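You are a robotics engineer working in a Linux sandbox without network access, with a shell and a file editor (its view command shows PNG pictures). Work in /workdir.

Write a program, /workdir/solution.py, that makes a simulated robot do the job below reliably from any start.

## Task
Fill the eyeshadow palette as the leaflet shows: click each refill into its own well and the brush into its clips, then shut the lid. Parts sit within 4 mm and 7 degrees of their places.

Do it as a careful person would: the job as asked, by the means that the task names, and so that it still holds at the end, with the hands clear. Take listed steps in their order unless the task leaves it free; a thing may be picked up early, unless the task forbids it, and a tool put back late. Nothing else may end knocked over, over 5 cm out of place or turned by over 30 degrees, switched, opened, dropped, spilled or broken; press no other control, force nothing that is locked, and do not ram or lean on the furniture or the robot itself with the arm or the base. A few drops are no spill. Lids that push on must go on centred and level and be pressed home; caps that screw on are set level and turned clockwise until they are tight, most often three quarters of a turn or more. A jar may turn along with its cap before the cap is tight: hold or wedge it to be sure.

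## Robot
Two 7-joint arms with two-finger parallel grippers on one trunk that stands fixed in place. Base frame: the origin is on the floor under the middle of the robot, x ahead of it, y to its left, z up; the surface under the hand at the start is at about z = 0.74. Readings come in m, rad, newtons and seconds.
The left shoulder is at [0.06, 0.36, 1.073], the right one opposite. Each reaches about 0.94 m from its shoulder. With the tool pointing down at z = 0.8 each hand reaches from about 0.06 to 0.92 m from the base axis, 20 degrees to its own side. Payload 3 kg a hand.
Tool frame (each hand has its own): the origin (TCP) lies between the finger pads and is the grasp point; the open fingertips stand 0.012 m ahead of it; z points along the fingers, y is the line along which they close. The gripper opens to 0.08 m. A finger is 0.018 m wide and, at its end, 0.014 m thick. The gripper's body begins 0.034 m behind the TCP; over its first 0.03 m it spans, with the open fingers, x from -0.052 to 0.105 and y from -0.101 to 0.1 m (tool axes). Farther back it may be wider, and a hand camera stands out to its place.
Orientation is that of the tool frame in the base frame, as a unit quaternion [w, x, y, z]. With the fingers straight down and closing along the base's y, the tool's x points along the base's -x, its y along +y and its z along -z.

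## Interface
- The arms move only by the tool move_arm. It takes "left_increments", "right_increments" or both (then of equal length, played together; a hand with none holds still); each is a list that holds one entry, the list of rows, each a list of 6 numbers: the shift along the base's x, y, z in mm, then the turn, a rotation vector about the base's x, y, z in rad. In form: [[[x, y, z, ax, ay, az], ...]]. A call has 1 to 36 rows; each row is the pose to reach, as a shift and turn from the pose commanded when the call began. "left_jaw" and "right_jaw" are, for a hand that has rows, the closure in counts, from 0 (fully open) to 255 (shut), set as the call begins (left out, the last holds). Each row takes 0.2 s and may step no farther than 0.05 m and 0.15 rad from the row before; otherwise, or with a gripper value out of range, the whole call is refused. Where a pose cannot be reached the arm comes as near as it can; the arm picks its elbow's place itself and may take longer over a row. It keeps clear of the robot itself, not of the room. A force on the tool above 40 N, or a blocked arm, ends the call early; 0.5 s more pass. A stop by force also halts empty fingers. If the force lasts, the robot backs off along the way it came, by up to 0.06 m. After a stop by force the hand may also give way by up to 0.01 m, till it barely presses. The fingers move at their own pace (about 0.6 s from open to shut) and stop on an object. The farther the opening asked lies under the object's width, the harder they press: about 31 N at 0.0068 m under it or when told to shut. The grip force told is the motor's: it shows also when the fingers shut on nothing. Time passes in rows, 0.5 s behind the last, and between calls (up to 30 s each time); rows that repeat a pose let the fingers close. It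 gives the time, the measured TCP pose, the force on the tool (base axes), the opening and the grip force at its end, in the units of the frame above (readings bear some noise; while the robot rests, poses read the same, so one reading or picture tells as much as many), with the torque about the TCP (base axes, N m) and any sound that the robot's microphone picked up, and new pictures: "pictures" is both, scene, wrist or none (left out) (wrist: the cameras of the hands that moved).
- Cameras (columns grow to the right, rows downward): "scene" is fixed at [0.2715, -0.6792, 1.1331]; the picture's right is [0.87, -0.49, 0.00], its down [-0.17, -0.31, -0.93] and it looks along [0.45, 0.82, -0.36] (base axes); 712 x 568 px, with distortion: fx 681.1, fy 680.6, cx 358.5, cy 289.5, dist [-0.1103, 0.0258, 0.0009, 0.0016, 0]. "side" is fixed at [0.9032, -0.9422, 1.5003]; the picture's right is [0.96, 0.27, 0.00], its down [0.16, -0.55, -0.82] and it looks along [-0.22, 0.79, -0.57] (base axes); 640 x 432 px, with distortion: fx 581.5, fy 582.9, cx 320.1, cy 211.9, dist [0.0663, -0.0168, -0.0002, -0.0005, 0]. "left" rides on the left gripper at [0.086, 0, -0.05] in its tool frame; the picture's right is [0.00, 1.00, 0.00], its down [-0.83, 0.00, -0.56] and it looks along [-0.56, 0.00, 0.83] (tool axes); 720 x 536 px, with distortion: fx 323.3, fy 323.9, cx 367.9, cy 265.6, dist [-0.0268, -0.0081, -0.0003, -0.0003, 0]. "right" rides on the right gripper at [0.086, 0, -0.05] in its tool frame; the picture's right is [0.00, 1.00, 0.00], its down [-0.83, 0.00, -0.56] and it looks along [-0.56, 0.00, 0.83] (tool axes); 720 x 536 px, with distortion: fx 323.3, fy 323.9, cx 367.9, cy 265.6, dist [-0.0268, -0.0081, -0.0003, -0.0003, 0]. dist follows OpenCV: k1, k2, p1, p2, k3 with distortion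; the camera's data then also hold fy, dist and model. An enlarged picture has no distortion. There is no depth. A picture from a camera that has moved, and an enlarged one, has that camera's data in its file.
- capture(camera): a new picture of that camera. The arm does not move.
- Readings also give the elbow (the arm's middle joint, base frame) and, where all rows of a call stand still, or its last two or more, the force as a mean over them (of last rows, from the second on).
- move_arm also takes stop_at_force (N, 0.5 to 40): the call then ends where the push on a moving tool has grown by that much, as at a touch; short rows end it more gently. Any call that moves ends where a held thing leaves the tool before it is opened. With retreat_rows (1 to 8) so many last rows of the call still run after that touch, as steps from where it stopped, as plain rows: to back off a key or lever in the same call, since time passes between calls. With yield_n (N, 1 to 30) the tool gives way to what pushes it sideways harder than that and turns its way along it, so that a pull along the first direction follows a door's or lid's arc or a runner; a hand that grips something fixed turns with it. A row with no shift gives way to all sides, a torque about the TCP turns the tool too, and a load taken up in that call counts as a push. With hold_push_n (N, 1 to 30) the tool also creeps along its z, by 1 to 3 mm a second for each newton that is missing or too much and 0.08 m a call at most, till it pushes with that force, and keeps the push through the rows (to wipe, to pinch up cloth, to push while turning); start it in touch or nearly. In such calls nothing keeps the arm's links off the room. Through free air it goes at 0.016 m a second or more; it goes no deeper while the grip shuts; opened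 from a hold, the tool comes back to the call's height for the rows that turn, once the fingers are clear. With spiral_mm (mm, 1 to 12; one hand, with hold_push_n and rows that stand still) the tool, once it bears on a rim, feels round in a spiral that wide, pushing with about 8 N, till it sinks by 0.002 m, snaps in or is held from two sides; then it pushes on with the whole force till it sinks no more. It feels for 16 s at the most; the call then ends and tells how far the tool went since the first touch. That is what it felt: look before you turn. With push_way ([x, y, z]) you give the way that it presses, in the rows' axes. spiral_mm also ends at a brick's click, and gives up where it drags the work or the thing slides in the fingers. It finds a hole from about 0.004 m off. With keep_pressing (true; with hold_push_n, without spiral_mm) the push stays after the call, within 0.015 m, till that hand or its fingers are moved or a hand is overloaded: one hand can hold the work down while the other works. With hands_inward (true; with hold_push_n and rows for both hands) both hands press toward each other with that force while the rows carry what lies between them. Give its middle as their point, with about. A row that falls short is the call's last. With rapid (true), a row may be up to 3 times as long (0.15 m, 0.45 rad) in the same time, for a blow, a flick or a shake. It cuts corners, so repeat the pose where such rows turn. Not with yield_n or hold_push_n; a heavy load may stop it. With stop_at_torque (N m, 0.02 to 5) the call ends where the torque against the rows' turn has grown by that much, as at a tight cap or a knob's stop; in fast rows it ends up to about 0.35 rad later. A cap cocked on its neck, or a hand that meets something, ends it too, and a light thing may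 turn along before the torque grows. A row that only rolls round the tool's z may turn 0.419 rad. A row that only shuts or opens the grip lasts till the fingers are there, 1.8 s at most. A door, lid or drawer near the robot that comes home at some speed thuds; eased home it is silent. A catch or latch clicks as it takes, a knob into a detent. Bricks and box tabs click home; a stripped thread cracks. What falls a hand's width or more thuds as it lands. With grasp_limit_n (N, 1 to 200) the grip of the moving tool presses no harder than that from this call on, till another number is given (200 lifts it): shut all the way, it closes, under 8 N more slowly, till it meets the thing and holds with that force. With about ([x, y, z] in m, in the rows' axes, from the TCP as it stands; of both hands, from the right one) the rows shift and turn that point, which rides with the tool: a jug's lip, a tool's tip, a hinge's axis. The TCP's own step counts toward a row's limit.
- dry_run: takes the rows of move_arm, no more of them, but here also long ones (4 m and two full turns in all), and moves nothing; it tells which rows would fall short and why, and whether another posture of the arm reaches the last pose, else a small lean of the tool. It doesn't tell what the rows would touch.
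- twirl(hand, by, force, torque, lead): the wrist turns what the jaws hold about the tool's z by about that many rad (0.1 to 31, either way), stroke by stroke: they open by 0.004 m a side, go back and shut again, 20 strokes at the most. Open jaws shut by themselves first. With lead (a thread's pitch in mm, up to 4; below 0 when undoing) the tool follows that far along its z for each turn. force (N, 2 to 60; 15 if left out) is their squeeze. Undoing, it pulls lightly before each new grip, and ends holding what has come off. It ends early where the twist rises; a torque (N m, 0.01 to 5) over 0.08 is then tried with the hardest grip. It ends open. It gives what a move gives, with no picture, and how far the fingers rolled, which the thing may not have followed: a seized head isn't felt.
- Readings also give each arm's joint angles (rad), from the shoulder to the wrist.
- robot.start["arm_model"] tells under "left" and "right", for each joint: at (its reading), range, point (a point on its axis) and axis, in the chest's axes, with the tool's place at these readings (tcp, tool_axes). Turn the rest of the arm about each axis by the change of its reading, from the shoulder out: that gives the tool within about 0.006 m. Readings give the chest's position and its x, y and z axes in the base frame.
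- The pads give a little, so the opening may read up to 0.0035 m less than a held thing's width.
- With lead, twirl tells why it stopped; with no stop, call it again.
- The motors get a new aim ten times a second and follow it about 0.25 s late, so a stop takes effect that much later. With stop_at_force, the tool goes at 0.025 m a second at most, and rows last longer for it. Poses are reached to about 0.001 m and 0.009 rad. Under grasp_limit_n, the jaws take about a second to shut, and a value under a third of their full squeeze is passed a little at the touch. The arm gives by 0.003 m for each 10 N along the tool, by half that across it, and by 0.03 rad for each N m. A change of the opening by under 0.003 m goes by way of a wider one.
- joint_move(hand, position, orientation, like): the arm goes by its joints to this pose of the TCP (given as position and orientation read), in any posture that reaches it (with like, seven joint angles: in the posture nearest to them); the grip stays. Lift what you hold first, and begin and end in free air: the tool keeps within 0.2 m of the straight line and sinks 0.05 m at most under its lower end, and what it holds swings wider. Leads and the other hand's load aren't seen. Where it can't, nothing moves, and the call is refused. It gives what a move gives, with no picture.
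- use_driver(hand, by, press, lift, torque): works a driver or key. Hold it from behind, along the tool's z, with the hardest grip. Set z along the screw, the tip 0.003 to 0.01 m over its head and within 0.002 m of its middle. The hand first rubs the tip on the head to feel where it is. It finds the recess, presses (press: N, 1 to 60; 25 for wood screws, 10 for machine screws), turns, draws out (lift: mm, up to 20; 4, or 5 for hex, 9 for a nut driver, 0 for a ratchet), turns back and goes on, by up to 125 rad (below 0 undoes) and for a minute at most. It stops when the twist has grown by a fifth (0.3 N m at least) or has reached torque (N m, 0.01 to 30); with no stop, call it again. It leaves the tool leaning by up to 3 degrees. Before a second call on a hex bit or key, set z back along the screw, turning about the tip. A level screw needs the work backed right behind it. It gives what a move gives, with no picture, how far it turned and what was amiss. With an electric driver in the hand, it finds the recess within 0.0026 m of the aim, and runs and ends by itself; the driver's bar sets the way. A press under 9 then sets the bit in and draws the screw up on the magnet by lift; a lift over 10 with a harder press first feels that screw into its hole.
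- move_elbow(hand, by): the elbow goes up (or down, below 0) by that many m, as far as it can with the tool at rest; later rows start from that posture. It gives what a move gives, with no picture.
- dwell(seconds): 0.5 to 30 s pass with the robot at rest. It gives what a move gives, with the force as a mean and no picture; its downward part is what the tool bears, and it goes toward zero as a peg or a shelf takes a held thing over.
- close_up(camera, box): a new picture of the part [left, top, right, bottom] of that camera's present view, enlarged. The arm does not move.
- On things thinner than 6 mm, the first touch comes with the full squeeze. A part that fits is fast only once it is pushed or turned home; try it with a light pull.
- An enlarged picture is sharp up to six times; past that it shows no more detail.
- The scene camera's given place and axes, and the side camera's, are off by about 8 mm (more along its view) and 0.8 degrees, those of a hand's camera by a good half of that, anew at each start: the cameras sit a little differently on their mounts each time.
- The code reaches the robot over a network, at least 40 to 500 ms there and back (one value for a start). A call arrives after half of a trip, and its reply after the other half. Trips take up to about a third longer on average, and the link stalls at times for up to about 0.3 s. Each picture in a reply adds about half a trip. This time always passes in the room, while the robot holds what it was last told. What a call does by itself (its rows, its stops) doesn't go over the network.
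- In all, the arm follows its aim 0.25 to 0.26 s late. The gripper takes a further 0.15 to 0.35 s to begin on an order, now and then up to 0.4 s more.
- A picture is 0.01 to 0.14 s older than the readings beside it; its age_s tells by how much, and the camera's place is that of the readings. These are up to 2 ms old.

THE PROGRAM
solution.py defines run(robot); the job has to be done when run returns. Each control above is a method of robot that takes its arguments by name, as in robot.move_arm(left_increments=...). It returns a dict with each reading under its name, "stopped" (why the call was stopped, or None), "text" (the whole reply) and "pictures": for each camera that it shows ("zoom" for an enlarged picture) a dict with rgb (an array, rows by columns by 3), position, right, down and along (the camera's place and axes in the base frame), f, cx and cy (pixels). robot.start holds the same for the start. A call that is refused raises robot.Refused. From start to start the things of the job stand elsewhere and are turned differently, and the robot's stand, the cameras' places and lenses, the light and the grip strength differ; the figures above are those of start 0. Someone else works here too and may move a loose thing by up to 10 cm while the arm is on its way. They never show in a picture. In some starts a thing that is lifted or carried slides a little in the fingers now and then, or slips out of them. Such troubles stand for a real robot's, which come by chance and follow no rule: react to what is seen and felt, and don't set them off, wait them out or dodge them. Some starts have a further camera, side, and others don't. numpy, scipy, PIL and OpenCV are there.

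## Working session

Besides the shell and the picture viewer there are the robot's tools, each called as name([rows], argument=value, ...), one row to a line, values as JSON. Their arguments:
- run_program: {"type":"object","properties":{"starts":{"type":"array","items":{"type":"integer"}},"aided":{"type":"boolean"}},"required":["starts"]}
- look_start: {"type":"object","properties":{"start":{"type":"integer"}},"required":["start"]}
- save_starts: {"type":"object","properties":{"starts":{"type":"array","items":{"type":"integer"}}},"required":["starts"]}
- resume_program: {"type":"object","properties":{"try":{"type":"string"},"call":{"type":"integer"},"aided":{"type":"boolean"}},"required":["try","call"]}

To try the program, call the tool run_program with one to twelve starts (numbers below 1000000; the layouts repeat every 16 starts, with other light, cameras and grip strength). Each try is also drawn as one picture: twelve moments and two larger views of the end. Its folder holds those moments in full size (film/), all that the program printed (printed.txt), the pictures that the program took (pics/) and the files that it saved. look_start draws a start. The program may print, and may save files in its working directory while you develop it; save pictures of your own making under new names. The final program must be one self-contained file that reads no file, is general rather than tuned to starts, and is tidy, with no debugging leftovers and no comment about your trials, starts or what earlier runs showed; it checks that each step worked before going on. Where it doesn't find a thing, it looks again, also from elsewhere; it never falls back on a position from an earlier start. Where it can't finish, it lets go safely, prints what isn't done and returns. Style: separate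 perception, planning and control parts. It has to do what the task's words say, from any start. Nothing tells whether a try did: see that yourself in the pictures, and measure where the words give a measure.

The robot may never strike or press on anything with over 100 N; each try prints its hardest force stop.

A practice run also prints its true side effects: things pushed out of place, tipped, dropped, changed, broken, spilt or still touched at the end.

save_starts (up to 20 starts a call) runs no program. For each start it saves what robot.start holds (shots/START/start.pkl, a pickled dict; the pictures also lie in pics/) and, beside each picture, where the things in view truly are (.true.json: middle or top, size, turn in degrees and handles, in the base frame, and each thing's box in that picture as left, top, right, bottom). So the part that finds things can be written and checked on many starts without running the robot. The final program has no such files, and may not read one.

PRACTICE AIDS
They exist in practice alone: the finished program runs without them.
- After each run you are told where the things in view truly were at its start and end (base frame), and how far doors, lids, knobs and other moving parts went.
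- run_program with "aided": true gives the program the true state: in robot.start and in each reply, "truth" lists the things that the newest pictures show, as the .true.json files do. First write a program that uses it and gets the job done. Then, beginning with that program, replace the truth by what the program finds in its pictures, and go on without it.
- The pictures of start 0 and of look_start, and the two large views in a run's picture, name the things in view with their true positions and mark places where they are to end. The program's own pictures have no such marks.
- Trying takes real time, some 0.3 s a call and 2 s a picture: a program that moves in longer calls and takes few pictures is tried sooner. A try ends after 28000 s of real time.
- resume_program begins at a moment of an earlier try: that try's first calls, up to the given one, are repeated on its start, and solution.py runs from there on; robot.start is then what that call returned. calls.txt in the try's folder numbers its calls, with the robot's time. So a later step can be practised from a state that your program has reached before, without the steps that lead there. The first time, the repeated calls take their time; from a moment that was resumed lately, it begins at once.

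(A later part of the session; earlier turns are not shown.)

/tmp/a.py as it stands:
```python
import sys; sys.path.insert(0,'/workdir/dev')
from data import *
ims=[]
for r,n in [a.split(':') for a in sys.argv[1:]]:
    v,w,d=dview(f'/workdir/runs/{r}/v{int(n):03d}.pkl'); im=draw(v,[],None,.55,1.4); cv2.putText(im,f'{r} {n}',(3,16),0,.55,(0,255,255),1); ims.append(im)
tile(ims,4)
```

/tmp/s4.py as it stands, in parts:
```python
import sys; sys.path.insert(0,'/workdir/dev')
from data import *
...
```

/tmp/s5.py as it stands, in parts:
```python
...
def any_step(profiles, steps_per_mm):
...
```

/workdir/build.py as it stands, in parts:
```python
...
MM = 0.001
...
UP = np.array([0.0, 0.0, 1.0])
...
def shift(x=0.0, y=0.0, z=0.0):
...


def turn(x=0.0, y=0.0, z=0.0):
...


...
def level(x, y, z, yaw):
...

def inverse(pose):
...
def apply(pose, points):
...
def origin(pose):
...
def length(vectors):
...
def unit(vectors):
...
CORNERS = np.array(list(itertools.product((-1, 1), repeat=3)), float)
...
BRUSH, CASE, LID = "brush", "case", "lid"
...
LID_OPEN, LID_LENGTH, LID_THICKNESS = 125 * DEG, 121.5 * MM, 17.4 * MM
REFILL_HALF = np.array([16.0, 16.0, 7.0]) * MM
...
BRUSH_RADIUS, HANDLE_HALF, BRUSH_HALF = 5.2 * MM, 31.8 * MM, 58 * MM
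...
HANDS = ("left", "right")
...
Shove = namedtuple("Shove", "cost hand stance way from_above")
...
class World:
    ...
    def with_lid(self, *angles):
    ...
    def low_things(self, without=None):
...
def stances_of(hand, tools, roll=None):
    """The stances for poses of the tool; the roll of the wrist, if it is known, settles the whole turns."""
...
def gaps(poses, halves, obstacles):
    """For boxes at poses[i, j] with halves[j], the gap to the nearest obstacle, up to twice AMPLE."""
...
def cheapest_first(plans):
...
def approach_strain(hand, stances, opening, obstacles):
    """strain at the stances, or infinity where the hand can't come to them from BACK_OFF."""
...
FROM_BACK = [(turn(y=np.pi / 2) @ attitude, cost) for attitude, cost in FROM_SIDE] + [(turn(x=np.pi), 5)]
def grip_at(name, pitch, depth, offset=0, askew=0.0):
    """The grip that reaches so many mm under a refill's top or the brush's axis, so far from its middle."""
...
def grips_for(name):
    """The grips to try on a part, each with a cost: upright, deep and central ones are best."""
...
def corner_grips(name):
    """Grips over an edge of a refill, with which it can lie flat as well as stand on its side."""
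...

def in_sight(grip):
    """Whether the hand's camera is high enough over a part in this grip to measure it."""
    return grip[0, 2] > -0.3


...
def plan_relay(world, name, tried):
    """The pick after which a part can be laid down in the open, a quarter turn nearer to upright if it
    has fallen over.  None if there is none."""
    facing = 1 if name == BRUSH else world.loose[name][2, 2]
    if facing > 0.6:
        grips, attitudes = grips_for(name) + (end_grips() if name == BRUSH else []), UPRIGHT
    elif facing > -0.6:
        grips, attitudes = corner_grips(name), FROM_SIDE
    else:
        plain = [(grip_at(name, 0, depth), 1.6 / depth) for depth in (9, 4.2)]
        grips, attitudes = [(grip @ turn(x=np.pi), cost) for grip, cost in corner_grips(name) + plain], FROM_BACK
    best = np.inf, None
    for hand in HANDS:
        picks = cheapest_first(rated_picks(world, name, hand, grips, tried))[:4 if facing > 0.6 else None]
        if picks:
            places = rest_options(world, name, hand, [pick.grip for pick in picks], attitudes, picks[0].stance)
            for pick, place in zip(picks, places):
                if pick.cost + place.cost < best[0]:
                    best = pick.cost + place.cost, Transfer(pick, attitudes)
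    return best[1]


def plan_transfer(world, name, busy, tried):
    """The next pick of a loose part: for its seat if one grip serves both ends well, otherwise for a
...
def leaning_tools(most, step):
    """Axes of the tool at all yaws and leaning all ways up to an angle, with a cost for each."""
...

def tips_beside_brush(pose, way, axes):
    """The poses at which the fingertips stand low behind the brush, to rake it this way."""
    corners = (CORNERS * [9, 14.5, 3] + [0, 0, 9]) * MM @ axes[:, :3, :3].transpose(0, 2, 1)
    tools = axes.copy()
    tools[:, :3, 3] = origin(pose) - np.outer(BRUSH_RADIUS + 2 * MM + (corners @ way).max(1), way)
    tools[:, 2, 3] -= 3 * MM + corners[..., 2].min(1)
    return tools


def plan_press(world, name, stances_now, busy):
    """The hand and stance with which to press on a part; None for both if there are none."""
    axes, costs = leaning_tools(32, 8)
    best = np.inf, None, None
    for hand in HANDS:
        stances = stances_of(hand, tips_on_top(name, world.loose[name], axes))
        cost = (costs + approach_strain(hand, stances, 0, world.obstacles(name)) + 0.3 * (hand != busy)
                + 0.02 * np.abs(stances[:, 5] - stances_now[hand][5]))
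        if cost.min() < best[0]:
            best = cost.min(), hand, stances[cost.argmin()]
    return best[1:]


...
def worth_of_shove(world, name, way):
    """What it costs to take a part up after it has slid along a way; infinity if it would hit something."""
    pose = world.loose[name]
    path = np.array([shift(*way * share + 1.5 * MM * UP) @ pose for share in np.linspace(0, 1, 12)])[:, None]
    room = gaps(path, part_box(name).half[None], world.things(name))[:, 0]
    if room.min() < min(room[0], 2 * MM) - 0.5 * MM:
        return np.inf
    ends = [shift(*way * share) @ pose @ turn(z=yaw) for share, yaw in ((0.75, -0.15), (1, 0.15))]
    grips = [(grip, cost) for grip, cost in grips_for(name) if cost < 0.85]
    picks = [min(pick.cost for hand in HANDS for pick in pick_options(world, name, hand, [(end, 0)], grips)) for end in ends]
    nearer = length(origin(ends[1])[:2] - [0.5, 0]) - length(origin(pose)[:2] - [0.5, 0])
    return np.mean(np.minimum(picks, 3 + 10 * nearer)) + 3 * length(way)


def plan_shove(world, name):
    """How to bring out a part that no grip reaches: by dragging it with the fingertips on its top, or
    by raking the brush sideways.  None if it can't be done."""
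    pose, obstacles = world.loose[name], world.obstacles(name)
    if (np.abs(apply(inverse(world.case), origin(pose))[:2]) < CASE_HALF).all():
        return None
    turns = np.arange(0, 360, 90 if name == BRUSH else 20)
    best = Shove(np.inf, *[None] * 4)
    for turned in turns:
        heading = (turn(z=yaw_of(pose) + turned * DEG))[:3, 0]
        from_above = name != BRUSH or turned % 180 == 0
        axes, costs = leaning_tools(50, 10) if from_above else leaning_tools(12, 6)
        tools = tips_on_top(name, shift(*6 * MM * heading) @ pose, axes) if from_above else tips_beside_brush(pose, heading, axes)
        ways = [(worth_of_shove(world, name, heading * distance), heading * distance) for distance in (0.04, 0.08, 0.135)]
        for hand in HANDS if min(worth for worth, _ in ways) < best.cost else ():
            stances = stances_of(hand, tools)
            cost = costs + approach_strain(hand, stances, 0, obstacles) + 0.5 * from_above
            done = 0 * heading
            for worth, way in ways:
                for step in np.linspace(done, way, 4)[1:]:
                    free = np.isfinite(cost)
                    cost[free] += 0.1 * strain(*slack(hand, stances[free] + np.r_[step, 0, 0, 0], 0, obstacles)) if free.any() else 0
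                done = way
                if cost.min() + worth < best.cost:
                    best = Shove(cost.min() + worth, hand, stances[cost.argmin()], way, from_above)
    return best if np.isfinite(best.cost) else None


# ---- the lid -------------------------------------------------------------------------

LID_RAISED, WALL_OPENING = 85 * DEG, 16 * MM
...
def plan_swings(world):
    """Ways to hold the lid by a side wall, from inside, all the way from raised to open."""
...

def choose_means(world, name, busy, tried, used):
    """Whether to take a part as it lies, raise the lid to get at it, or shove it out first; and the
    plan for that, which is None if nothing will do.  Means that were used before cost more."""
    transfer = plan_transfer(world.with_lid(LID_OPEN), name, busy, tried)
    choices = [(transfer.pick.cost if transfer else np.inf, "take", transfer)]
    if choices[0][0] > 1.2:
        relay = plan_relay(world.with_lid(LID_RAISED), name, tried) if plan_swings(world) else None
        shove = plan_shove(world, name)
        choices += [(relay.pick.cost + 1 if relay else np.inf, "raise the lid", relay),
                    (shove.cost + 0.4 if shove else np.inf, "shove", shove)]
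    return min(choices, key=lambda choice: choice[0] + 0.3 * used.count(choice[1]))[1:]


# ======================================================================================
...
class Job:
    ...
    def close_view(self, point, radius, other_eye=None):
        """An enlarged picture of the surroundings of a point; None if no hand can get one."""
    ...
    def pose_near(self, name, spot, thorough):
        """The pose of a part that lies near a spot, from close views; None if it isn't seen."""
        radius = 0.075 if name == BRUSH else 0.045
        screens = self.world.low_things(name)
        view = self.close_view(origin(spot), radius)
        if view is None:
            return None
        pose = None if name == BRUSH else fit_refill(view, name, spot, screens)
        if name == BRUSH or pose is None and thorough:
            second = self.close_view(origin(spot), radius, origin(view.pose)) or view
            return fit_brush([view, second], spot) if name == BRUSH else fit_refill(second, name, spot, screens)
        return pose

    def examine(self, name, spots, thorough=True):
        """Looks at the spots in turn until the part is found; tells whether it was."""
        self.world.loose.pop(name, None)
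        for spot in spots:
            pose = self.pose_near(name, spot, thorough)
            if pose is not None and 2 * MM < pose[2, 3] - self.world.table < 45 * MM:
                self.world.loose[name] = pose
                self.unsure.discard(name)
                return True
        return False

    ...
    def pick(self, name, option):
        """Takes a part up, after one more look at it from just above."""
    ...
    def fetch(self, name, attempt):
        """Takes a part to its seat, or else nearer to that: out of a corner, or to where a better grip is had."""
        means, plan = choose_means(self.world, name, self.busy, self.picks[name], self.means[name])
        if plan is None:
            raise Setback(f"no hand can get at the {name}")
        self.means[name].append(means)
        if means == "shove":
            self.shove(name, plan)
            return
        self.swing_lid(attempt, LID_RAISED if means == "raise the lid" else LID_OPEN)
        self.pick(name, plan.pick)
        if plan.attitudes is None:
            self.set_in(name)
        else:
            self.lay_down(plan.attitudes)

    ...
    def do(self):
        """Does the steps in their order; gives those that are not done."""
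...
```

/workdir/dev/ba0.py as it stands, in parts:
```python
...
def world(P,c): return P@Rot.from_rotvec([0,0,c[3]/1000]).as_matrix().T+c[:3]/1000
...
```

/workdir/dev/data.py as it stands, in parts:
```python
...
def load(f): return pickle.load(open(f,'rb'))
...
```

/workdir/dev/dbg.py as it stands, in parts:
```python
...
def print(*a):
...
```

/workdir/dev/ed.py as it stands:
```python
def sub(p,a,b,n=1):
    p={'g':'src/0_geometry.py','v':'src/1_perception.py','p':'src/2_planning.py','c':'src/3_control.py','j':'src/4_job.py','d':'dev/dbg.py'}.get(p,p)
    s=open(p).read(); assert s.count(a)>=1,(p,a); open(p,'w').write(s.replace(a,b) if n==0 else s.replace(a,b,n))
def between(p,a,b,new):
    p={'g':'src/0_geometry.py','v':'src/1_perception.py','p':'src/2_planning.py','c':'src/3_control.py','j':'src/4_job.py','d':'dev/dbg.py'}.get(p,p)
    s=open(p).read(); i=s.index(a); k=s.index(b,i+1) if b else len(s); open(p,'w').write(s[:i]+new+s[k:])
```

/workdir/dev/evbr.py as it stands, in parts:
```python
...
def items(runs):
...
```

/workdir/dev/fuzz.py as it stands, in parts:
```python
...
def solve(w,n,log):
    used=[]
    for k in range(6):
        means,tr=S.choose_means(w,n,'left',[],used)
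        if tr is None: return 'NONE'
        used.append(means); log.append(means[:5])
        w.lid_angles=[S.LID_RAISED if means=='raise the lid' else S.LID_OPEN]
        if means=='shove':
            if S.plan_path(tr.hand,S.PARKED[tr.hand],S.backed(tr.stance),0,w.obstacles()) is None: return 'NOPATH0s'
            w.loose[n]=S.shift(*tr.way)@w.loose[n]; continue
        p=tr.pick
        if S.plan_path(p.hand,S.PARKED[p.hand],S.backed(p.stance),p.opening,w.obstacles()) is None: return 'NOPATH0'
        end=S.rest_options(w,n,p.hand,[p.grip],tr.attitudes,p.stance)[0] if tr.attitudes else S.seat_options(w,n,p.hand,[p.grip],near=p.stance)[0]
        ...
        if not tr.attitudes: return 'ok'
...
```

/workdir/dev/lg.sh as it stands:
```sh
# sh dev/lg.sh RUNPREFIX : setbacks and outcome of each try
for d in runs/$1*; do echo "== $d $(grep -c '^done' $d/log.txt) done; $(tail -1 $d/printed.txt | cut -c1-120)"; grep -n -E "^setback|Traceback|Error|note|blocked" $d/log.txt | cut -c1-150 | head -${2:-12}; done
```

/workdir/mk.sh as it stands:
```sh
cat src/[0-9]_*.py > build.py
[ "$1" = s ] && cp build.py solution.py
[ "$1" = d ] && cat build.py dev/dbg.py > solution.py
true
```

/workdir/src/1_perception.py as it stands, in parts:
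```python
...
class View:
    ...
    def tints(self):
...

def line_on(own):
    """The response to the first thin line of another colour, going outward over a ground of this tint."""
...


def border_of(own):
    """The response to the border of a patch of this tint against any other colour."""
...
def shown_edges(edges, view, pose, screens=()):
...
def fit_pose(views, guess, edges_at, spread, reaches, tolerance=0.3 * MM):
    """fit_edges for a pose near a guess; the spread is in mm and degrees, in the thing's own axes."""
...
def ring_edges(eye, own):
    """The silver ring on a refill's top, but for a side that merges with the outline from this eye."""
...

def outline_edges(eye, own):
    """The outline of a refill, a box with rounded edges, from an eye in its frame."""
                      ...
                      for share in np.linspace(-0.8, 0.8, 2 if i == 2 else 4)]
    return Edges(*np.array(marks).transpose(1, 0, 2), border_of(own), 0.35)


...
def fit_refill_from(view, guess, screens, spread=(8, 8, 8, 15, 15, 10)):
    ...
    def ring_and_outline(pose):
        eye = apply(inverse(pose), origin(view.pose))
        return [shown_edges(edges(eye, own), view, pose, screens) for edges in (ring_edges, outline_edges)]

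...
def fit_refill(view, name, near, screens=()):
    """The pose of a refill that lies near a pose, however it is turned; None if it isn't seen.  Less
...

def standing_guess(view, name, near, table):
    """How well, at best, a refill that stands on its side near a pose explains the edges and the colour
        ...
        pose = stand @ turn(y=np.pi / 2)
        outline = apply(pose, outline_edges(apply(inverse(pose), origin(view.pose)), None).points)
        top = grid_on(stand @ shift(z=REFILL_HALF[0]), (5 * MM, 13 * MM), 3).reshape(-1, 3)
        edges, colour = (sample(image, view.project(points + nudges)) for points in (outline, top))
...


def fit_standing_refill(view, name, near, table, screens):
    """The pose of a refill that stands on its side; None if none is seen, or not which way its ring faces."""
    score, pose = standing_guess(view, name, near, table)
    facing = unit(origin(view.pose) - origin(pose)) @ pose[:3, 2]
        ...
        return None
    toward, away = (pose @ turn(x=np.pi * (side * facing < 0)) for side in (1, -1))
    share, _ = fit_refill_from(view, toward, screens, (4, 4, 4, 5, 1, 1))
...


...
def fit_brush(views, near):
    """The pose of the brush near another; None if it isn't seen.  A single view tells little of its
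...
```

```bash
cd /workdir && python3 - <<'E'
import sys; sys.path.insert(0,'/workdir/dev')
from ed import *
sub('v','''def line_on(own):''','''def any_step(profiles, steps_per_mm):
    """The response to an edge between any two tints."""
    reach = int(0.3 * steps_per_mm) + 1
    return length((np.roll(profiles, reach, 1) - np.roll(profiles, -reach, 1)) * [1, 1, 0.5])


def line_on(own):''')
sub('v','def outline_edges(eye, own):','def outline_edges(eye, response, weight=1.0):')
sub('v','border_of(own), 0.35)','response, weight)')
sub('v','''        return [shown_edges(edges(eye, own), view, pose, screens) for edges in (ring_edges, outline_edges)]''',
'''        both = ring_edges(eye, own), outline_edges(eye, border_of(own), 0.35)
        return [shown_edges(edges, view, pose, screens) for edges in both]''')
sub('v','''        outline = apply(pose, outline_edges(apply(inverse(pose), origin(view.pose)), None).points)
''','''        outline = apply(pose, plain_outline(view, pose)[0].points)
''')
sub('v','''def standing_guess(''','''def plain_outline(view, pose):
    return [outline_edges(apply(inverse(pose), origin(view.pose)), any_step)]


def standing_guess(''')
between('v','''    score, pose = standing_guess(view''','''    toward, away''','''    score, guess = standing_guess(view, name, near, table)
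    pose, agreeing = fit_pose([view], guess, plain_outline, [3, 3, 3, 4, 0.5, 0.5], [2.5, 2, 2], 0.5 * MM)
    facing = unit(origin(view.pose) - origin(pose)) @ pose[:3, 2]
    if score < 0.56 or agreeing < 0.78 or abs(facing) < 0.35:
        return None
''')
between('j','''        radius = 0.075 if name == BRUSH else 0.045''','''    def examine''','''        radius = 0.075 if name == BRUSH else 0.045
        screens, views = self.world.low_things(name), []
        for _ in range(2 if thorough or name == BRUSH else 1):
            view = self.close_view(origin(spot), radius, origin(views[0].pose) if views else None)
            if view is None:
                break
            views.append(view)
            pose = None if name == BRUSH else fit_refill(view, name, spot, screens)
            if pose is not None:
                return pose
        if name == BRUSH:
            return fit_brush(views, spot) if views else None
        standing = (fit_standing_refill(view, name, spot, self.world.table, screens) for view in views)
        return next((pose for pose in standing if pose is not None), None)

''')
between('p','def tips_beside_brush','def plan_press','''def tips_beside(name, pose, way, axes):
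    """The poses at which the fingertips stand ready to push a part this way: low behind the brush, or
    high behind a refill that stands on its side."""
    behind, above = (BRUSH_RADIUS + 2 * MM, -3 * MM) if name == BRUSH else (REFILL_HALF[2] + 5 * MM, 9 * MM)
    corners = (CORNERS * [9, 14.5, 3] + [0, 0, 9]) * MM @ axes[:, :3, :3].transpose(0, 2, 1)
    tools = axes.copy()
    tools[:, :3, 3] = origin(pose) - np.outer(behind + (corners @ way).max(1), way)
    tools[:, 2, 3] += above - corners[..., 2].min(1)
    return tools


''')
sub('p','tips_beside_brush(pose, heading, axes)','tips_beside(name, pose, heading, axes)')
sub('p','''# ---- the lid ----''','''def plan_topple(world, name):
    """How to tip a refill that stands on its side over on to its underside; None if that can't be done."""
    pose, obstacles = world.loose[name], world.obstacles(name)
    if name == BRUSH or abs(pose[2, 2]) > 0.3:
        return None
    way = unit(pose[:3, 2] * [-1, -1, 0]) * 24 * MM
    fallen = level(*origin(pose) + way - 7 * MM * UP, np.arctan2(way[1], way[0]))
    cramped = gaps(fallen[None, None], REFILL_HALF[None], obstacles).min() < 0
    axes, costs = leaning_tools(24, 12)
    tools, shoves = tips_beside(name, pose, unit(way), axes), []
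    for hand in HANDS:
        stances = stances_of(hand, tools)
        cost = costs + sum(approach_strain(hand, stances + np.r_[step, 0, 0, 0], 0, obstacles) for step in (0 * way, way))
        shoves.append(Shove(cost.min() + 1.5 * cramped, hand, stances[cost.argmin()], way, False))
    return next(iter(cheapest_first(shoves)), None)


# ---- the lid ----''')
between('p','def choose_means',None,'''def choose_means(world, name, busy, tried, used):
    """Whether to take a part as it lies, topple it, raise the lid to get at it, or shove it out first; and
    the plan for that, which is None if nothing will do.  Means that were used before cost more."""
    transfer, topple = plan_transfer(world.with_lid(LID_OPEN), name, busy, tried), plan_topple(world, name)
    choices = [(transfer.pick.cost if transfer else np.inf, "take", transfer),
               (topple.cost if topple else np.inf, "topple", topple)]
    if min(cost for cost, _, _ in choices) > 1.2:
        relay = plan_relay(world.with_lid(LID_RAISED), name, tried) if plan_swings(world) else None
        shove = plan_shove(world, name)
        choices += [(relay.pick.cost + 1 if relay else np.inf, "raise the lid", relay),
                    (shove.cost + 0.4 if shove else np.inf, "shove", shove)]
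    return min(choices, key=lambda choice: choice[0] + 0.3 * used.count(choice[1]))[1:]
''')
sub('j','''        if means == "shove":''','''        if isinstance(plan, Shove):''')
sub('dev/fuzz.py',"if means=='shove':","if means in('shove','topple'):")
sub('dev/fuzz.py',"w.loose[n]=S.shift(*tr.way)@w.loose[n]; continue","w.loose[n]=S.shift(*tr.way)@w.loose[n]\n            if means=='topple': w.loose[n]=S.level(*S.origin(w.loose[n])-.009*S.UP,np.arctan2(tr.way[1],tr.way[0]))\n            continue")
E
sh mk.sh; export OMP_NUM_THREADS=1; python3 /tmp/s4.py | head -1 | sed 's/np.float[0-9]*//g' | tr -d "()'" | cut -c1-900;  (timeout 500 python3 dev/fuzz.py side 'range(0,96)' > /tmp/f1.txt & timeout 500 python3 dev/fuzz.py back 'range(64,128)' > /tmp/f2.txt; wait); cat /tmp/f1.txt /tmp/f2.txt
```

```text
[te, 0.74, -120, te, 0.76, None, te, 0.75, -120, te, 0.77, None, te, 0.73, -120, te, 0.75, None, te, 0.76, None, te, 0.78, -120, te, 0.72, None, te, 0.72, -120, te, 0.73, 90, or, 0.73, -180, pu, 0.73, -120, br, 0.65, 59, br, 0.65, 59, br, 0.7, None, br, 0.68, 59, br, 0.67, 59, br, 0.68, 60, br, 0.67, 58, br, 0.66, 58, br, 0.7, None, br, 0.65, 59, br, 0.69, None, br, 0.65, 57, br, 0.62, None, br, 0.67, None, br, 0.66, None, br, 0.68, 59, br, 0.7, None, br, 0.65, 59, br, 0.7, None, br, 0.66, 59, br, 0.63, None, br, 0.66, 59, br, 0.62, None, br, 0.68, 59, br, 0.67, 59, cr, 0.59, -150, cr, 0.57, None, cr, 0.6, -150, cr, 0.62, None, cr, 0.59, -150, cr, 0.58, -149]
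side 0 of 96
84 L 4 teal [ 0.767 -0.005  0.747] LOOP ['shove', 'shove', 'shove', 'shove', 'shove', 'shove'] 7
113 L 1 pink [ 0.781 -0.091  0.747] NONE [] 0
116 L 4 pink [0.769 0.007 0.747] LOOP ['shove', 'shove', 'shove', 'shove', 'shove', 'shove'] 5
124 L 12 orange [0.681 0.098 0.747] NONE [] 2
back 4 of 64
```

```bash
cd /workdir && python3 - <<'E'
import sys; sys.path.insert(0,'/workdir/dev')
from ed import *
sub('p','''    grips = [(grip, cost) for grip, cost in grips_for(name) if cost < 0.85]
''','''    grips = [(grip, cost) for grip, cost in grips_for(name) if cost < 0.85]
    if name != BRUSH and pose[2, 2] < -0.6:
        grips = from_below(corner_grips(name))
''')
sub('p','''        plain = [(grip_at(name, 0, depth), 1.6 / depth) for depth in (9, 4.2)]
        grips, attitudes = [(grip @ turn(x=np.pi), cost) for grip, cost in corner_grips(name) + plain], FROM_BACK
''','''        plain = [(grip_at(name, 0, depth), 1.6 / depth) for depth in (9, 4.2)]
        grips, attitudes = from_below(corner_grips(name) + plain), FROM_BACK
''')
sub('p','''def in_sight(grip):''','''def from_below(grips):
    """The like grips on a refill that lies on its top."""
    return [(grip @ turn(x=np.pi), cost) for grip, cost in grips]


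def in_sight(grip):''')
E
sh mk.sh; export OMP_NUM_THREADS=1; (timeout 500 python3 dev/fuzz.py back 'range(128,200)' > /tmp/f1.txt & timeout 500 python3 dev/fuzz.py back 'range(64,128)' > /tmp/f2.txt; wait); cat /tmp/f1.txt /tmp/f2.txt
```

```text
167 L 7 brown [0.779 0.239 0.747] LOOP ['take', 'take', 'take', 'take', 'take', 'take'] 5
back 1 of 72
84 L 4 teal [ 0.767 -0.005  0.747] LOOP ['shove', 'shove', 'shove', 'shove', 'shove', 'shove'] 11
113 L 1 pink [ 0.781 -0.091  0.747] NONE [] 1
124 L 12 orange [0.681 0.098 0.747] NONE [] 3
back 3 of 64
```

```bash
cd /workdir && sh mk.sh d && cat dev/m_stress.py >> solution.py && python3 -c "import solution"
```

```text
(no output)
```

run_program(starts=[21,25,26,28,22,51], aided=true)

```text
start 21: the program ran to its end; ended at 608 s after 299 calls; force stops 0; side effects: none; picture: runs/024_start21/film.png
truly, at the start (base frame, m): palette case middle [0.661, -0.056, 0.751], turned -82.0 degrees; cream eyeshadow refill middle [0.695, 0.189, 0.756], turned -74.0 degrees; pink eyeshadow refill middle [0.544, -0.307, 0.747], turned 83.0 degrees; purple eyeshadow refill middle [0.639, 0.073, 0.747], turned -9.0 degrees; orange eyeshadow refill middle [0.683, 0.336, 0.747], turned 109.0 degrees; brown eyeshadow refill middle [0.601, 0.215, 0.747], turned 96.0 degrees; teal eyeshadow refill middle [0.688, -0.398, 0.747], turned -22.0 degrees; eyeshadow brush middle [0.725, -0.286, 0.754], turned 4.0 degrees; brush board middle [0.663, -0.26, 0.75], turned -87.0 degrees; refill board middle [0.695, 0.211, 0.744], turned -87.0 degrees; palette lid middle [0.768, -0.041, 0.797], turned to 125.0 degrees (shut 0.0, open 125.0); palette leaflet middle [0.9, 0.064, 0.873], turned -91.0 degrees
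truly, at the end (base frame, m): palette case middle [0.662, -0.056, 0.751], turned -82.0 degrees; cream eyeshadow refill middle [0.688, -0.008, 0.756], turned -82.0 degrees; pink eyeshadow refill middle [0.694, -0.051, 0.756], turned 99.0 degrees; purple eyeshadow refill middle [0.701, -0.095, 0.756], turned -82.0 degrees; orange eyeshadow refill middle [0.64, -0.015, 0.756], turned 98.0 degrees; brown eyeshadow refill middle [0.647, -0.058, 0.756], turned 98.0 degrees; teal eyeshadow refill middle [0.653, -0.102, 0.756], turned -82.0 degrees; eyeshadow brush middle [0.617, -0.063, 0.761], turned -82.0 degrees
truly, parts that move: palette lid turns from 0 (shut) to 125 (open) degrees: 125 at the start, -0 to 125 on the way, -0 at the end
the palette is filled and shut

start 25: the program ran to its end; ended at 788 s after 329 calls; force stops 0; side effects: none; picture: runs/024_start25/film.png
truly, at the start (base frame, m): palette case middle [0.708, 0.015, 0.751], turned -91.0 degrees; cream eyeshadow refill middle [0.594, -0.147, 0.747], turned -134.0 degrees; pink eyeshadow refill middle [0.511, -0.129, 0.747], turned 79.0 degrees; purple eyeshadow refill middle [0.706, 0.333, 0.756], turned 156.0 degrees; orange eyeshadow refill middle [0.759, 0.145, 0.752], turned -48.0 degrees; brown eyeshadow refill middle [0.597, 0.084, 0.747], turned -10.0 degrees; teal eyeshadow refill middle [0.697, -0.167, 0.756], turned 11.0 degrees; eyeshadow brush middle [0.74, -0.294, 0.754], turned 98.0 degrees; refill board middle [0.704, 0.258, 0.744], turned -112.0 degrees; brush board middle [0.737, -0.262, 0.75], turned -92.0 degrees; palette lid middle [0.816, 0.013, 0.797], turned to 125.0 degrees (shut 0.0, open 125.0); palette leaflet middle [0.94, 0.124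, 0.873], turned -95.0 degrees
truly, at the end (base frame, m): palette case middle [0.707, 0.016, 0.751], turned -91.0 degrees; cream eyeshadow refill middle [0.741, 0.059, 0.756], turned -91.0 degrees; pink eyeshadow refill middle [0.74, 0.015, 0.756], turned 89.0 degrees; purple eyeshadow refill middle [0.739, -0.029, 0.756], turned 178.0 degrees; orange eyeshadow refill middle [0.693, 0.06, 0.756], turned -91.0 degrees; brown eyeshadow refill middle [0.692, 0.016, 0.756], turned -2.0 degrees; teal eyeshadow refill middle [0.691, -0.028, 0.756], turned -1.0 degrees; eyeshadow brush middle [0.662, 0.017, 0.761], turned 89.0 degrees
truly, parts that move: palette lid turns from 0 (shut) to 125 (open) degrees: 125 at the start, -0 to 125 on the way, -0 at the end; pink gift box right lid wing turns from 90 (shut) to 0 (open) degrees: 0 at the start, 0 to 0 on the way, 0 at the end; pink gift box lid turns from 90 (shut) to 0 (open) degrees: 0 at the start, 0 to 0 on the way, 0 at the end
the palette is filled and shut

start 26: the program ran to its end; ended at 854 s after 396 calls; force stops 0; side effects: none; picture: runs/024_start26/film.png
truly, at the start (base frame, m): palette case middle [0.63, -0.009, 0.751], turned -88.0 degrees; cream eyeshadow refill middle [0.601, 0.294, 0.747], turned -93.0 degrees; pink eyeshadow refill middle [0.575, -0.255, 0.747], turned 125.0 degrees; purple eyeshadow refill middle [0.592, 0.2, 0.752], turned 71.0 degrees; orange eyeshadow refill middle [0.767, 0.294, 0.755], turned -169.0 degrees; brown eyeshadow refill middle [0.704, 0.323, 0.752], turned -41.0 degrees; teal eyeshadow refill middle [0.768, -0.191, 0.747], turned 100.0 degrees; eyeshadow brush middle [0.679, -0.116, 0.745], turned -178.0 degrees; brush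 board middle [0.673, -0.265, 0.75], turned -90.0 degrees; refill board middle [0.685, 0.209, 0.744], turned -104.0 degrees; palette lid middle [0.738, -0.006, 0.797], turned to 125.0 degrees (shut 0.0, open 125.0); palette leaflet middle [0.902, -0.065, 0.873], turned -89.0 degrees
truly, at the end (base frame, m): palette case middle [0.586, 0.004, 0.751], turned -121.0 degrees; cream eyeshadow refill middle [0.637, 0.025, 0.756], turned -121.0 degrees; pink eyeshadow refill middle [0.614, -0.013, 0.756], turned 59.0 degrees; purple eyeshadow refill middle [0.592, -0.05, 0.756], turned 59.0 degrees; orange eyeshadow refill middle [0.596, 0.05, 0.756], turned 59.0 degrees; brown eyeshadow refill middle [0.573, 0.012, 0.756], turned -31.0 degrees; teal eyeshadow refill middle [0.551, -0.026, 0.756], turned 59.0 degrees; eyeshadow brush middle [0.548, 0.028, 0.761], turned -121.0 degrees
truly, parts that move: palette lid turns from 0 (shut) to 125 (open) degrees: 125 at the start, -0 to 125 on the way, -0 at the end
the palette is filled and shut

start 28: the program ran to its end; ended at 584 s after 288 calls; force stops 0; side effects: none; picture: runs/024_start28/film.png
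truly, at the start (base frame, m): palette case middle [0.628, 0.199, 0.751], turned -159.0 degrees; cream eyeshadow refill middle [0.697, 0.368, 0.756], turned 124.0 degrees; pink eyeshadow refill middle [0.646, -0.088, 0.756], turned -139.0 degrees; purple eyeshadow refill middle [0.778, 0.488, 0.752], turned -82.0 degrees; orange eyeshadow refill middle [0.563, 0.073, 0.747], turned -75.0 degrees; brown eyeshadow refill middle [0.482, 0.333, 0.747], turned 72.0 degrees; teal eyeshadow refill middle [0.736, -0.096, 0.756], turned 65.0 degrees; eyeshadow brush middle [0.548, -0.148, 0.748], turned 34.0 degrees; palette lid middle [0.666, 0.099, 0.797], turned to 125.0 degrees (shut 0.0, open 125.0); refill board middle [0.681, 0.423, 0.744], turned -97.0 degrees; brush board middle [0.662, -0.081, 0.75], turned -71.0 degrees; palette leaflet middle [0.894, 0.211, 0.873], turned -94.0 degrees
truly, at the end (base frame, m): palette case middle [0.632, 0.198, 0.751], turned -161.0 degrees; cream eyeshadow refill middle [0.684, 0.181, 0.756], turned 109.0 degrees; pink eyeshadow refill middle [0.643, 0.166, 0.756], turned -160.0 degrees; purple eyeshadow refill middle [0.601, 0.152, 0.756], turned -160.0 degrees; orange eyeshadow refill middle [0.668, 0.226, 0.756], turned 19.0 degrees; brown eyeshadow refill middle [0.627, 0.212, 0.756], turned 110.0 degrees; teal eyeshadow refill middle [0.585, 0.197, 0.756], turned 19.0 degrees; eyeshadow brush middle [0.617, 0.24, 0.761], turned 19.0 degrees; refill board middle [0.681, 0.423, 0.744], turned -97.0 degrees
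truly, parts that move: palette lid turns from 0 (shut) to 125 (open) degrees: 125 at the start, -0 to 125 on the way, -0 at the end
the palette is filled and shut

start 22: the program ran to its end; ended at 698 s after 335 calls; force stops 0; side effects: none; picture: runs/024_start22/film.png
truly, at the start (base frame, m): palette case middle [0.626, 0.08, 0.751], turned 103.0 degrees; cream eyeshadow refill middle [0.732, 0.277, 0.756], turned -36.0 degrees; pink eyeshadow refill middle [0.635, -0.244, 0.756], turned -96.0 degrees; purple eyeshadow refill middle [0.74, 0.039, 0.747], turned 178.0 degrees; orange eyeshadow refill middle [0.7, 0.212, 0.756], turned -34.0 degrees; brown eyeshadow refill middle [0.615, 0.259, 0.756], turned 100.0 degrees; teal eyeshadow refill middle [0.735, -0.114, 0.747], turned 89.0 degrees; eyeshadow brush middle [0.714, -0.044, 0.745], turned 9.0 degrees; brush board middle [0.585, -0.198, 0.75], turned -72.0 degrees; palette lid middle [0.521, 0.056, 0.797], turned to 125.0 degrees (shut 0.0, open 125.0); refill board middle [0.672, 0.306, 0.744], turned -84.0 degrees
truly, at the end (base frame, m): palette case middle [0.626, 0.08, 0.751], turned 103.0 degrees; cream eyeshadow refill middle [0.603, 0.03, 0.756], turned -167.0 degrees; pink eyeshadow refill middle [0.593, 0.073, 0.756], turned -78.0 degrees; purple eyeshadow refill middle [0.584, 0.116, 0.756], turned 13.0 degrees; orange eyeshadow refill middle [0.65, 0.04, 0.756], turned 104.0 degrees; brown eyeshadow refill middle [0.64, 0.083, 0.756], turned 103.0 degrees; teal eyeshadow refill middle [0.631, 0.126, 0.756], turned 102.0 degrees; eyeshadow brush middle [0.67, 0.09, 0.761], turned -77.0 degrees; brush board middle [0.585, -0.198, 0.75], turned -72.0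 degrees
truly, parts that move: palette lid turns from 0 (shut) to 125 (open) degrees: 125 at the start, -0 to 125 on the way, -0 at the end
the palette is filled and shut

start 51: the program ran to its end; ended at 505 s after 250 calls; force stops 0; side effects: none; picture: runs/024_start51/film.png
truly, at the start (base frame, m): palette case middle [0.603, 0.156, 0.751], turned -91.0 degrees; cream eyeshadow refill middle [0.568, 0.272, 0.747], turned 159.0 degrees; pink eyeshadow refill middle [0.826, -0.161, 0.747], turned -101.0 degrees; purple eyeshadow refill middle [0.657, 0.537, 0.747], turned -17.0 degrees; orange eyeshadow refill middle [0.657, 0.28, 0.747], turned -116.0 degrees; brown eyeshadow refill middle [0.913, 0.4, 0.747], turned -93.0 degrees; teal eyeshadow refill middle [0.664, -0.057, 0.756], turned -88.0 degrees; eyeshadow brush middle [0.73, 0.074, 0.745], turned 178.0 degrees; palette lid middle [0.711, 0.154, 0.797], turned to 125.0 degrees (shut 0.0, open 125.0); refill board middle [0.673, 0.405, 0.744], turned -90.0 degrees; brush board middle [0.661, -0.044, 0.75], turned -99.0 degrees; palette leaflet middle [0.914, 0.144, 0.873], turned -90.0 degrees
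truly, at the end (base frame, m): palette case middle [0.638, 0.174, 0.751], turned -119.0 degrees; cream eyeshadow refill middle [0.688, 0.197, 0.756], turned -119.0 degrees; pink eyeshadow refill middle [0.667, 0.158, 0.756], turned 152.0 degrees; purple eyeshadow refill middle [0.646, 0.119, 0.756], turned -119.0 degrees; orange eyeshadow refill middle [0.646, 0.22, 0.756], turned -119.0 degrees; brown eyeshadow refill middle [0.625, 0.181, 0.756], turned -118.0 degrees; teal eyeshadow refill middle [0.604, 0.142, 0.756], turned -119.0 degrees; eyeshadow brush middle [0.73, 0.072, 0.745], turned -180.0 degrees; refill board middle [0.673, 0.405, 0.744], turned -90.0 degrees
truly, parts that move: palette lid turns from 0 (shut) to 125 (open) degrees: 125 at the start, 125 to 125 on the way, 125 at the end
not done: putting in the brush, shutting the lid
```

```bash
cd /workdir && sh dev/lg.sh 024 6; cat dev/moved.py; for s in 26 51; do python3 dev/moved.py 024_start$s | grep -i case; done; grep -v twist runs/024_start51/log.txt | sed -n '/orange/,$p' | tail -42 | cut -c1-220
```

```text
== runs/024_start21 9 done; the palette is filled and shut
57:setback: the case is no longer where it was
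72:setback: the orange is no longer where it was
== runs/024_start22 9 done; the palette is filled and shut
33:setback: the case is no longer where it was
37:setback: the cream is no longer where it was
== runs/024_start25 9 done; the palette is filled and shut
83:setback: the case is no longer where it was
== runs/024_start26 9 done; the palette is filled and shut
19:setback: the case is no longer where it was
78:setback: the case is no longer where it was
103:setback: the brush lies otherwise than expected
== runs/024_start28 9 done; the palette is filled and shut
23:setback: the left arm was stopped: stopped in row 7 (left hand): the held thing left the tool; the commanded pose is now the measured one
71:setback: the case is no longer where it was
== runs/024_start51 7 done; not done: putting in the brush, shutting the lid
39:setback: the case is no longer where it was
87:setback: no hand can get at the brush
88:setback: no hand can get at the brush
89:setback: no hand can get at the brush
90:setback: no hand can get at the brush
91:setback: no hand can get at the brush
"when did non-part things move (from truth in dumps)"
import sys; sys.path.insert(0,'/workdir/dev')
from data import *
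for run in sorted(glob.glob(f'/workdir/runs/{sys.argv[1]}*')):
    last={}
    for f in sorted(glob.glob(run+'/v*.pkl')):
        d=load(f)
        for n,t in d['truth'].items():
            c=np.array(t['centre'])
            if n in last and S.length(c-last[n][0])>.0025 and (n not in S.PARTS or len(sys.argv)>2 and not(d['held'] and d['held'][0]==n)): print(run[14:],last[n][1],f[-7:-4],n,last[n][0],c,t.get('yaw'),t.get('tilt'))
            last[n]=c,f[-7:-4]
024_start26 057 059 palette case [ 0.63  -0.009  0.751] [0.561 0.02  0.751] -95.0 0
024_start26 059 065 palette case [0.561 0.02  0.751] [0.585 0.008 0.766] -104.0 15
024_start26 065 072 palette case [0.585 0.008 0.766] [0.588 0.012 0.751] -110.0 0
024_start26 213 219 palette case [0.588 0.012 0.751] [0.585 0.005 0.751] -119.0 0
024_start51 120 126 palette case [0.603 0.156 0.751] [0.639 0.173 0.754] -118.0 3
024_start51 126 133 palette case [0.639 0.173 0.754] [0.638 0.174 0.751] -119.0 0
STRESS cannot flip brown 0
 shove 185 brown [914.2 400.1 746.1] tilt 0.2 yaw -3 2.299773747701613 left [ 0.91  0.4   0.77 -0.52 -0.52  2.36] [-0.12  0.05  0.  ] True
  press True 0.7691 [-0.3, -0.7, 0.3]
  dragged [-124.4    52.43    0.      0.      0.      0.  ] [ 782.7   458.    768.9  -519.79 -526.8  2355.48] [0.7, -1.2, 3.7] t: 398.1 left_position: [0.7827, 0.458, 0.7689] left_orientation: [0.136, 0.861, -0.357, 0.33
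  shoved to 199 [789.8 454.1 746.1] tilt 0.2 yaw -3
 examine 202 brown 1 [789.4 453.8 747. ] tilt 0.1 yaw -3 [0.789, 0.453, 0.747]
 pick 202 brown left grip[ 0.   0.  14.8] p-0.0 [0.79 0.45 0.76 0.   0.   1.52] 0.39
  held w 0.0309 [789.4 453.4 747. ] tilt 0.2 yaw -3
  aim 210 grip[-0.6 -0.5 14. ] p0.0 miss [ 0.01 -1.73 19.99] [-0.3 -0.5  0.5] drop 6.3
  aim 213 grip[-0.4 -0.5 14.2] p0.1 miss [0.15 0.4  0.49] [ 0.2  0.1 -0.1] drop 5.8
  before press [-0.37 -0.03  1.3 ] 0.3
   call 219 move_arm stopped in row 11 (left hand): F; the commanded  ['heard: snap']
  press True 0.7755 [0.1, -0.2, 0.3]
done: putting in the brown
 pick 220 orange left grip[ 0.   0.  14.8] p-0.0 [ 0.66  0.28  0.76 -0.01  0.01  1.11] 0.82
  held w 0.0307 [657.9 281.3 746.3] tilt 0.2 yaw 154
  aim 229 grip[ 0.5 -0.3 13.9] p-0.3 miss [ 0.08 -0.39 19.48] [-0.   0.1  0.6] drop 6.3
  aim 232 grip[ 0.8 -0.5 14.1] p-0.1 miss [-0.5  -0.93  1.11] [-0.1 -0.   0.1] drop 5.8
  aim 234 grip[ 0.3 -0.5 14.1] p-0.2 miss [ 0.43  0.64 -0.42] [-0.2 -0.   0.1] drop 5.8
  aim 236 grip[ 0.5 -0.7 13.8] p-0.3 miss [-0.9  -0.37 -1.  ] [ 0.4  0.2 -0.3] drop 6.3
  aim 238 grip[ 0.3 -0.7 14.4] p-0.2 miss [ 1.4  -0.1   0.44] [-0.2 -0.1  0.2] drop 5.8
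  aim 240 grip[ 0.2 -0.5 14. ] p-0.4 miss [-0.89 -0.14 -0.28] [0.1 0.1 0.1] drop 6.3
  aim 242 grip[ 0.5 -1.  14. ] p-0.3 miss [0.49 0.65 0.95] [ 0.3 -0.3 -0.1] drop 6.3
  before press [-0.27  0.82  0.13] 0.4
   call 248 move_arm stopped in row 8 (left hand): F; the commanded p ['heard: snap']
  press True 0.7753 [-1.0, 0.1, 0.4]
done: putting in the orange
setback: no hand can get at the brush
setback: no hand can get at the brush
setback: no hand can get at the brush
setback: no hand can get at the brush
setback: no hand can get at the brush
setback: no hand can get at the brush
setback: no hand can get at the brush
setback: no hand can get at the brush
setback: no hand can get at the brush
setback: no hand can get at the brush
setback: no hand can get at the brush
setback: no hand can get at the brush
setback: no hand can get at the brush
setback: no hand can get at the brush
not done: putting in the brush, shutting the lid
```

```bash
cd /workdir && cat > /tmp/dist.py <<'E'
import sys; sys.path.insert(0,'/workdir/dev')
from data import *
for run in sorted(glob.glob('/workdir/runs/0*')):
    if run[14:17] not in sys.argv[1:]: continue
    last={}; touched=set(); log=open(run+'/log.txt').read().split('\n'); first={}
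    for l in log:
        p=l.split()
        if p[:1] in(['pick'],['shove']): first.setdefault(p[2],int(p[1]))
    for f in sorted(glob.glob(run+'/v*.pkl')):
        d=load(f); k=int(f[-7:-4])
        for n,t in d['truth'].items():
            c=np.array(t['centre'])
            if n in last and S.length(c-last[n][0])>.012 and n not in touched and (n not in S.PARTS or not(d['held'] and d['held'][0]==n) and k<=first.get(n,999)+7) and 'lid' not in n: print(run[14:],last[n][1],k,'first pick',first.get(n),n,last[n][0],c,last[n][2],t.get('yaw'),'t',d['reading']['t']); touched.add(n)
            last[n]=c,k,t.get('yaw')
E
python3 /tmp/dist.py 014 015 016 017 019 020 021 023 024; grep -v twist runs/024_start26/log.txt | sed -n 10,24p | cut -c1-200;  grep -v twist runs/024_start51/log.txt | sed -n 30,42p | cut -c1-200
```

```text
 pick 57 purple left grip[ 0.  0. 10.] p-0.0 [ 0.59  0.2   0.76 -0.08 -0.33 -0.34] 0.35
  held w 0.031 [592.4 200.1 751.6] tilt 19.8 yaw -20
setback: the case is no longer where it was
 lay 65 7
   met [ 0.   -0.97 14.07  3.68  0.8  -4.28] [-0.3, -0.1, 0.2] [0.01, 0.01, 0.03]
 examine 72 purple 1 [510.4 -31.4 760.1] tilt 0.5 yaw -0 [0.51, -0.031, 0.761]
 examine 87 purple 3 [510.4 -31.6 760.7] tilt 0.2 yaw 90 [0.51, -0.031, 0.761]
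 pick 87 purple left grip[ 0.  0. 10.] p-0.0 [ 0.51 -0.03  0.77  0.   -0.   -0.  ] 0.19
  held w 0.031 [509.9 -31.  760.6] tilt 0.5 yaw 90
  aim 95 grip[-0.   0.2  9.3] p-0.4 miss [-0.19 -1.2  20.55] [0.9 0.2 0.5] drop 5.3
  aim 98 grip[-0.   0.9  9.6] p-1.7 miss [-0.41  0.42  0.43] [-0.4  1.1 -0.4] drop 5.3
  before press [ 0.87 -0.33  1.05] 0.3
   call 104 move_arm stopped in row 7 (left hand): F; the commanded p ['heard: snap']
  press True 0.7756 [0.0, 1.1, 0.8]
done: putting in the purple
 pick 116 cream left grip[ 0.   0.  14.8] p-0.0 [ 0.57  0.27  0.76  0.   -0.   -0.36] 0.39
  held w 0.0308 [568.6 271.8 747. ] tilt 0.1 yaw -21
setback: the case is no longer where it was
 lay 126 7
   met [-0.47  0.38 15.34  4.87  0.3  -0.73] [0.1, 1.1, 2.2] [0.06, -0.03, -0.02]
 examine 133 cream 1 [569.3 150.7 761.1] tilt 0.2 yaw 0 [0.569, 0.151, 0.761]
 pick 145 cream left grip[ 0.   0.  14.8] p-0.0 [ 0.57  0.15  0.78  0.   -0.   -1.57] 0.4
  held w 0.031 [569.3 150.4 761.4] tilt 0.1 yaw 0
  aim 154 grip[ 0.8  0.  15.3] p-0.5 miss [ 0.7  -1.05 17.64] [0.7 0.9 0.2] drop 5.3
  aim 157 grip[ 0.4  0.2 15.2] p-0.5 miss [ 0.87 -0.02  1.53] [ 0.2 -0.1  0.3] drop 5.3
  aim 159 grip[ 0.6  0.1 15.2] p-0.4 miss [-0.3   0.59  0.33] [-0.2 -0.2 -0.2] drop 5.3
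  before press [-0.23  0.21  1.3 ] 0.8
   call 165 move_arm stopped in row 9 (left hand): F; the commanded p ['heard: snap']Traceback (most recent call last):
  File "/tmp/dist.py", line 5, in <module>
    last={}; touched=set(); log=open(run+'/log.txt').read().split('\n'); first={}
                                ~~~~^^^^^^^^^^^^^^^^
FileNotFoundError: [Errno 2] No such file or directory: '/workdir/runs/014_start17/log.txt'
```

```bash
cd /workdir && python3 /tmp/dist.py 017 019 020 021 023 024
```

```text
017_start18 254 256 first pick None pearl knob [0.86  0.013 1.418] [0.92  0.063 1.418] -90.0 -90.0 t 562.3
017_start19 185 202 first pick None refill board [0.673 0.405 0.744] [0.655 0.406 0.744] -90.0 -90.0 t 476.9
019_start42 142 150 first pick 146 brown [0.704 0.323 0.752] [0.696 0.412 0.747] -41.0 -28.0 t 295.5
020_start34 82 91 first pick 88 pink [0.718 0.047 0.747] [0.78  0.041 0.747] -42.0 -43.0 t 194.5
020_start37 74 80 first pick 78 pink [ 0.543 -0.308  0.747] [ 0.555 -0.248  0.747] 82.0 83.0 t 155.5
020_start38 98 107 first pick 102 cream [0.732 0.277 0.756] [0.678 0.361 0.756] -36.0 -49.0 t 263.5
020_start40 155 157 first pick None pearl knob [ 0.86  -0.037  1.418] [ 0.92  -0.037  1.418] -90.0 -90.0 t 354.8
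021_start17 208 215 first pick 212 orange [0.781 0.357 0.747] [0.777 0.266 0.747] -99.0 -98.0 t 450.6
021_start27 114 124 first pick 120 teal [ 0.606 -0.256  0.754] [ 0.569 -0.187  0.747] 129.0 103.0 t 292.4
021_start28 57 59 first pick 57 purple [0.778 0.488 0.752] [0.84  0.471 0.747] -82.0 -75.0 t 119.1
023_start55 199 207 first pick 203 brown [0.82  0.349 0.747] [0.879 0.323 0.747] -126.0 -128.0 t 427.7
024_start21 203 211 first pick 207 orange [0.683 0.336 0.747] [0.766 0.362 0.747] 109.0 109.0 t 395.2
024_start26 57 59 first pick None palette case [ 0.63  -0.009  0.751] [0.561 0.02  0.751] -88.0 -95.0 t 117.2
024_start51 120 126 first pick None palette case [0.603 0.156 0.751] [0.639 0.173 0.754] -91.0 -118.0 t 247.9
```

```bash
cd /workdir && grep -n STRESS runs/024_start26/log.txt; sed -n 56,66p runs/024_start26/calls.txt | cut -c1-200; python3 - <<'E'
import sys; sys.path.insert(0,'/workdir/dev')
from data import *
for k in (55,57,59,65):
    try: d=load(f'runs/024_start26/v{k:03d}.pkl')
    except Exception: continue
    print(k,d['hand'],d['reading']['left_position'],d['reading']['right_position'],d['world']['case'][:2,3],d['truth']['palette case'])
E
python3 /tmp/a.py 024_start26:57 024_start26:59 024_start26:65 024_start26:72
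```

```text
40:STRESS cannot flip cream 0
61:STRESS flipped brown 1
74:STRESS case orange 0.06605220879419185 6.387961302234911
56 112.5 s move_arm
57 112.7 s close_up
58 117.2 s move_arm
59 117.4 s close_up
60 119.4 s move_arm
61 122.0 s move_arm
62 124.0 s move_arm
63 126.6 s move_arm
64 131.3 s move_arm
65 131.4 s close_up
66 134.7 s move_arm
55 left [0.7056, -0.1423, 0.8617] [0.3596, -0.4206, 1.0499] [ 0.63  -0.008] {'name': 'palette case', 'centre': [0.63, -0.009, 0.751], 'size': [0.14, 0.12, 0.023], 'yaw': -88.0, 'tilt': 0, 'foot_top_z': [0.74, 0.763]}
57 left [0.5644, -0.2401, 0.8392] [0.3595, -0.4206, 1.0499] [ 0.63  -0.008] {'name': 'palette case', 'centre': [0.63, -0.009, 0.751], 'size': [0.14, 0.12, 0.023], 'yaw': -88.0, 'tilt': 0, 'foot_top_z': [0.74, 0.763]}
59 left [0.5838, 0.2031, 0.7938] [0.3596, -0.4206, 1.0499] [ 0.63  -0.008] {'name': 'palette case', 'centre': [0.561, 0.02, 0.751], 'size': [0.14, 0.12, 0.023], 'yaw': -95.0, 'tilt': 0, 'foot_top_z': [0.74, 0.763]}
65 left [0.6649, -0.0507, 0.7917] [0.3594, -0.4205, 1.05] [ 0.63  -0.008] {'name': 'palette case', 'centre': [0.585, 0.008, 0.766], 'size': [0.14, 0.12, 0.023], 'yaw': -104.0, 'tilt': 15, 'foot_top_z': [0.739, 0.793]}
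```

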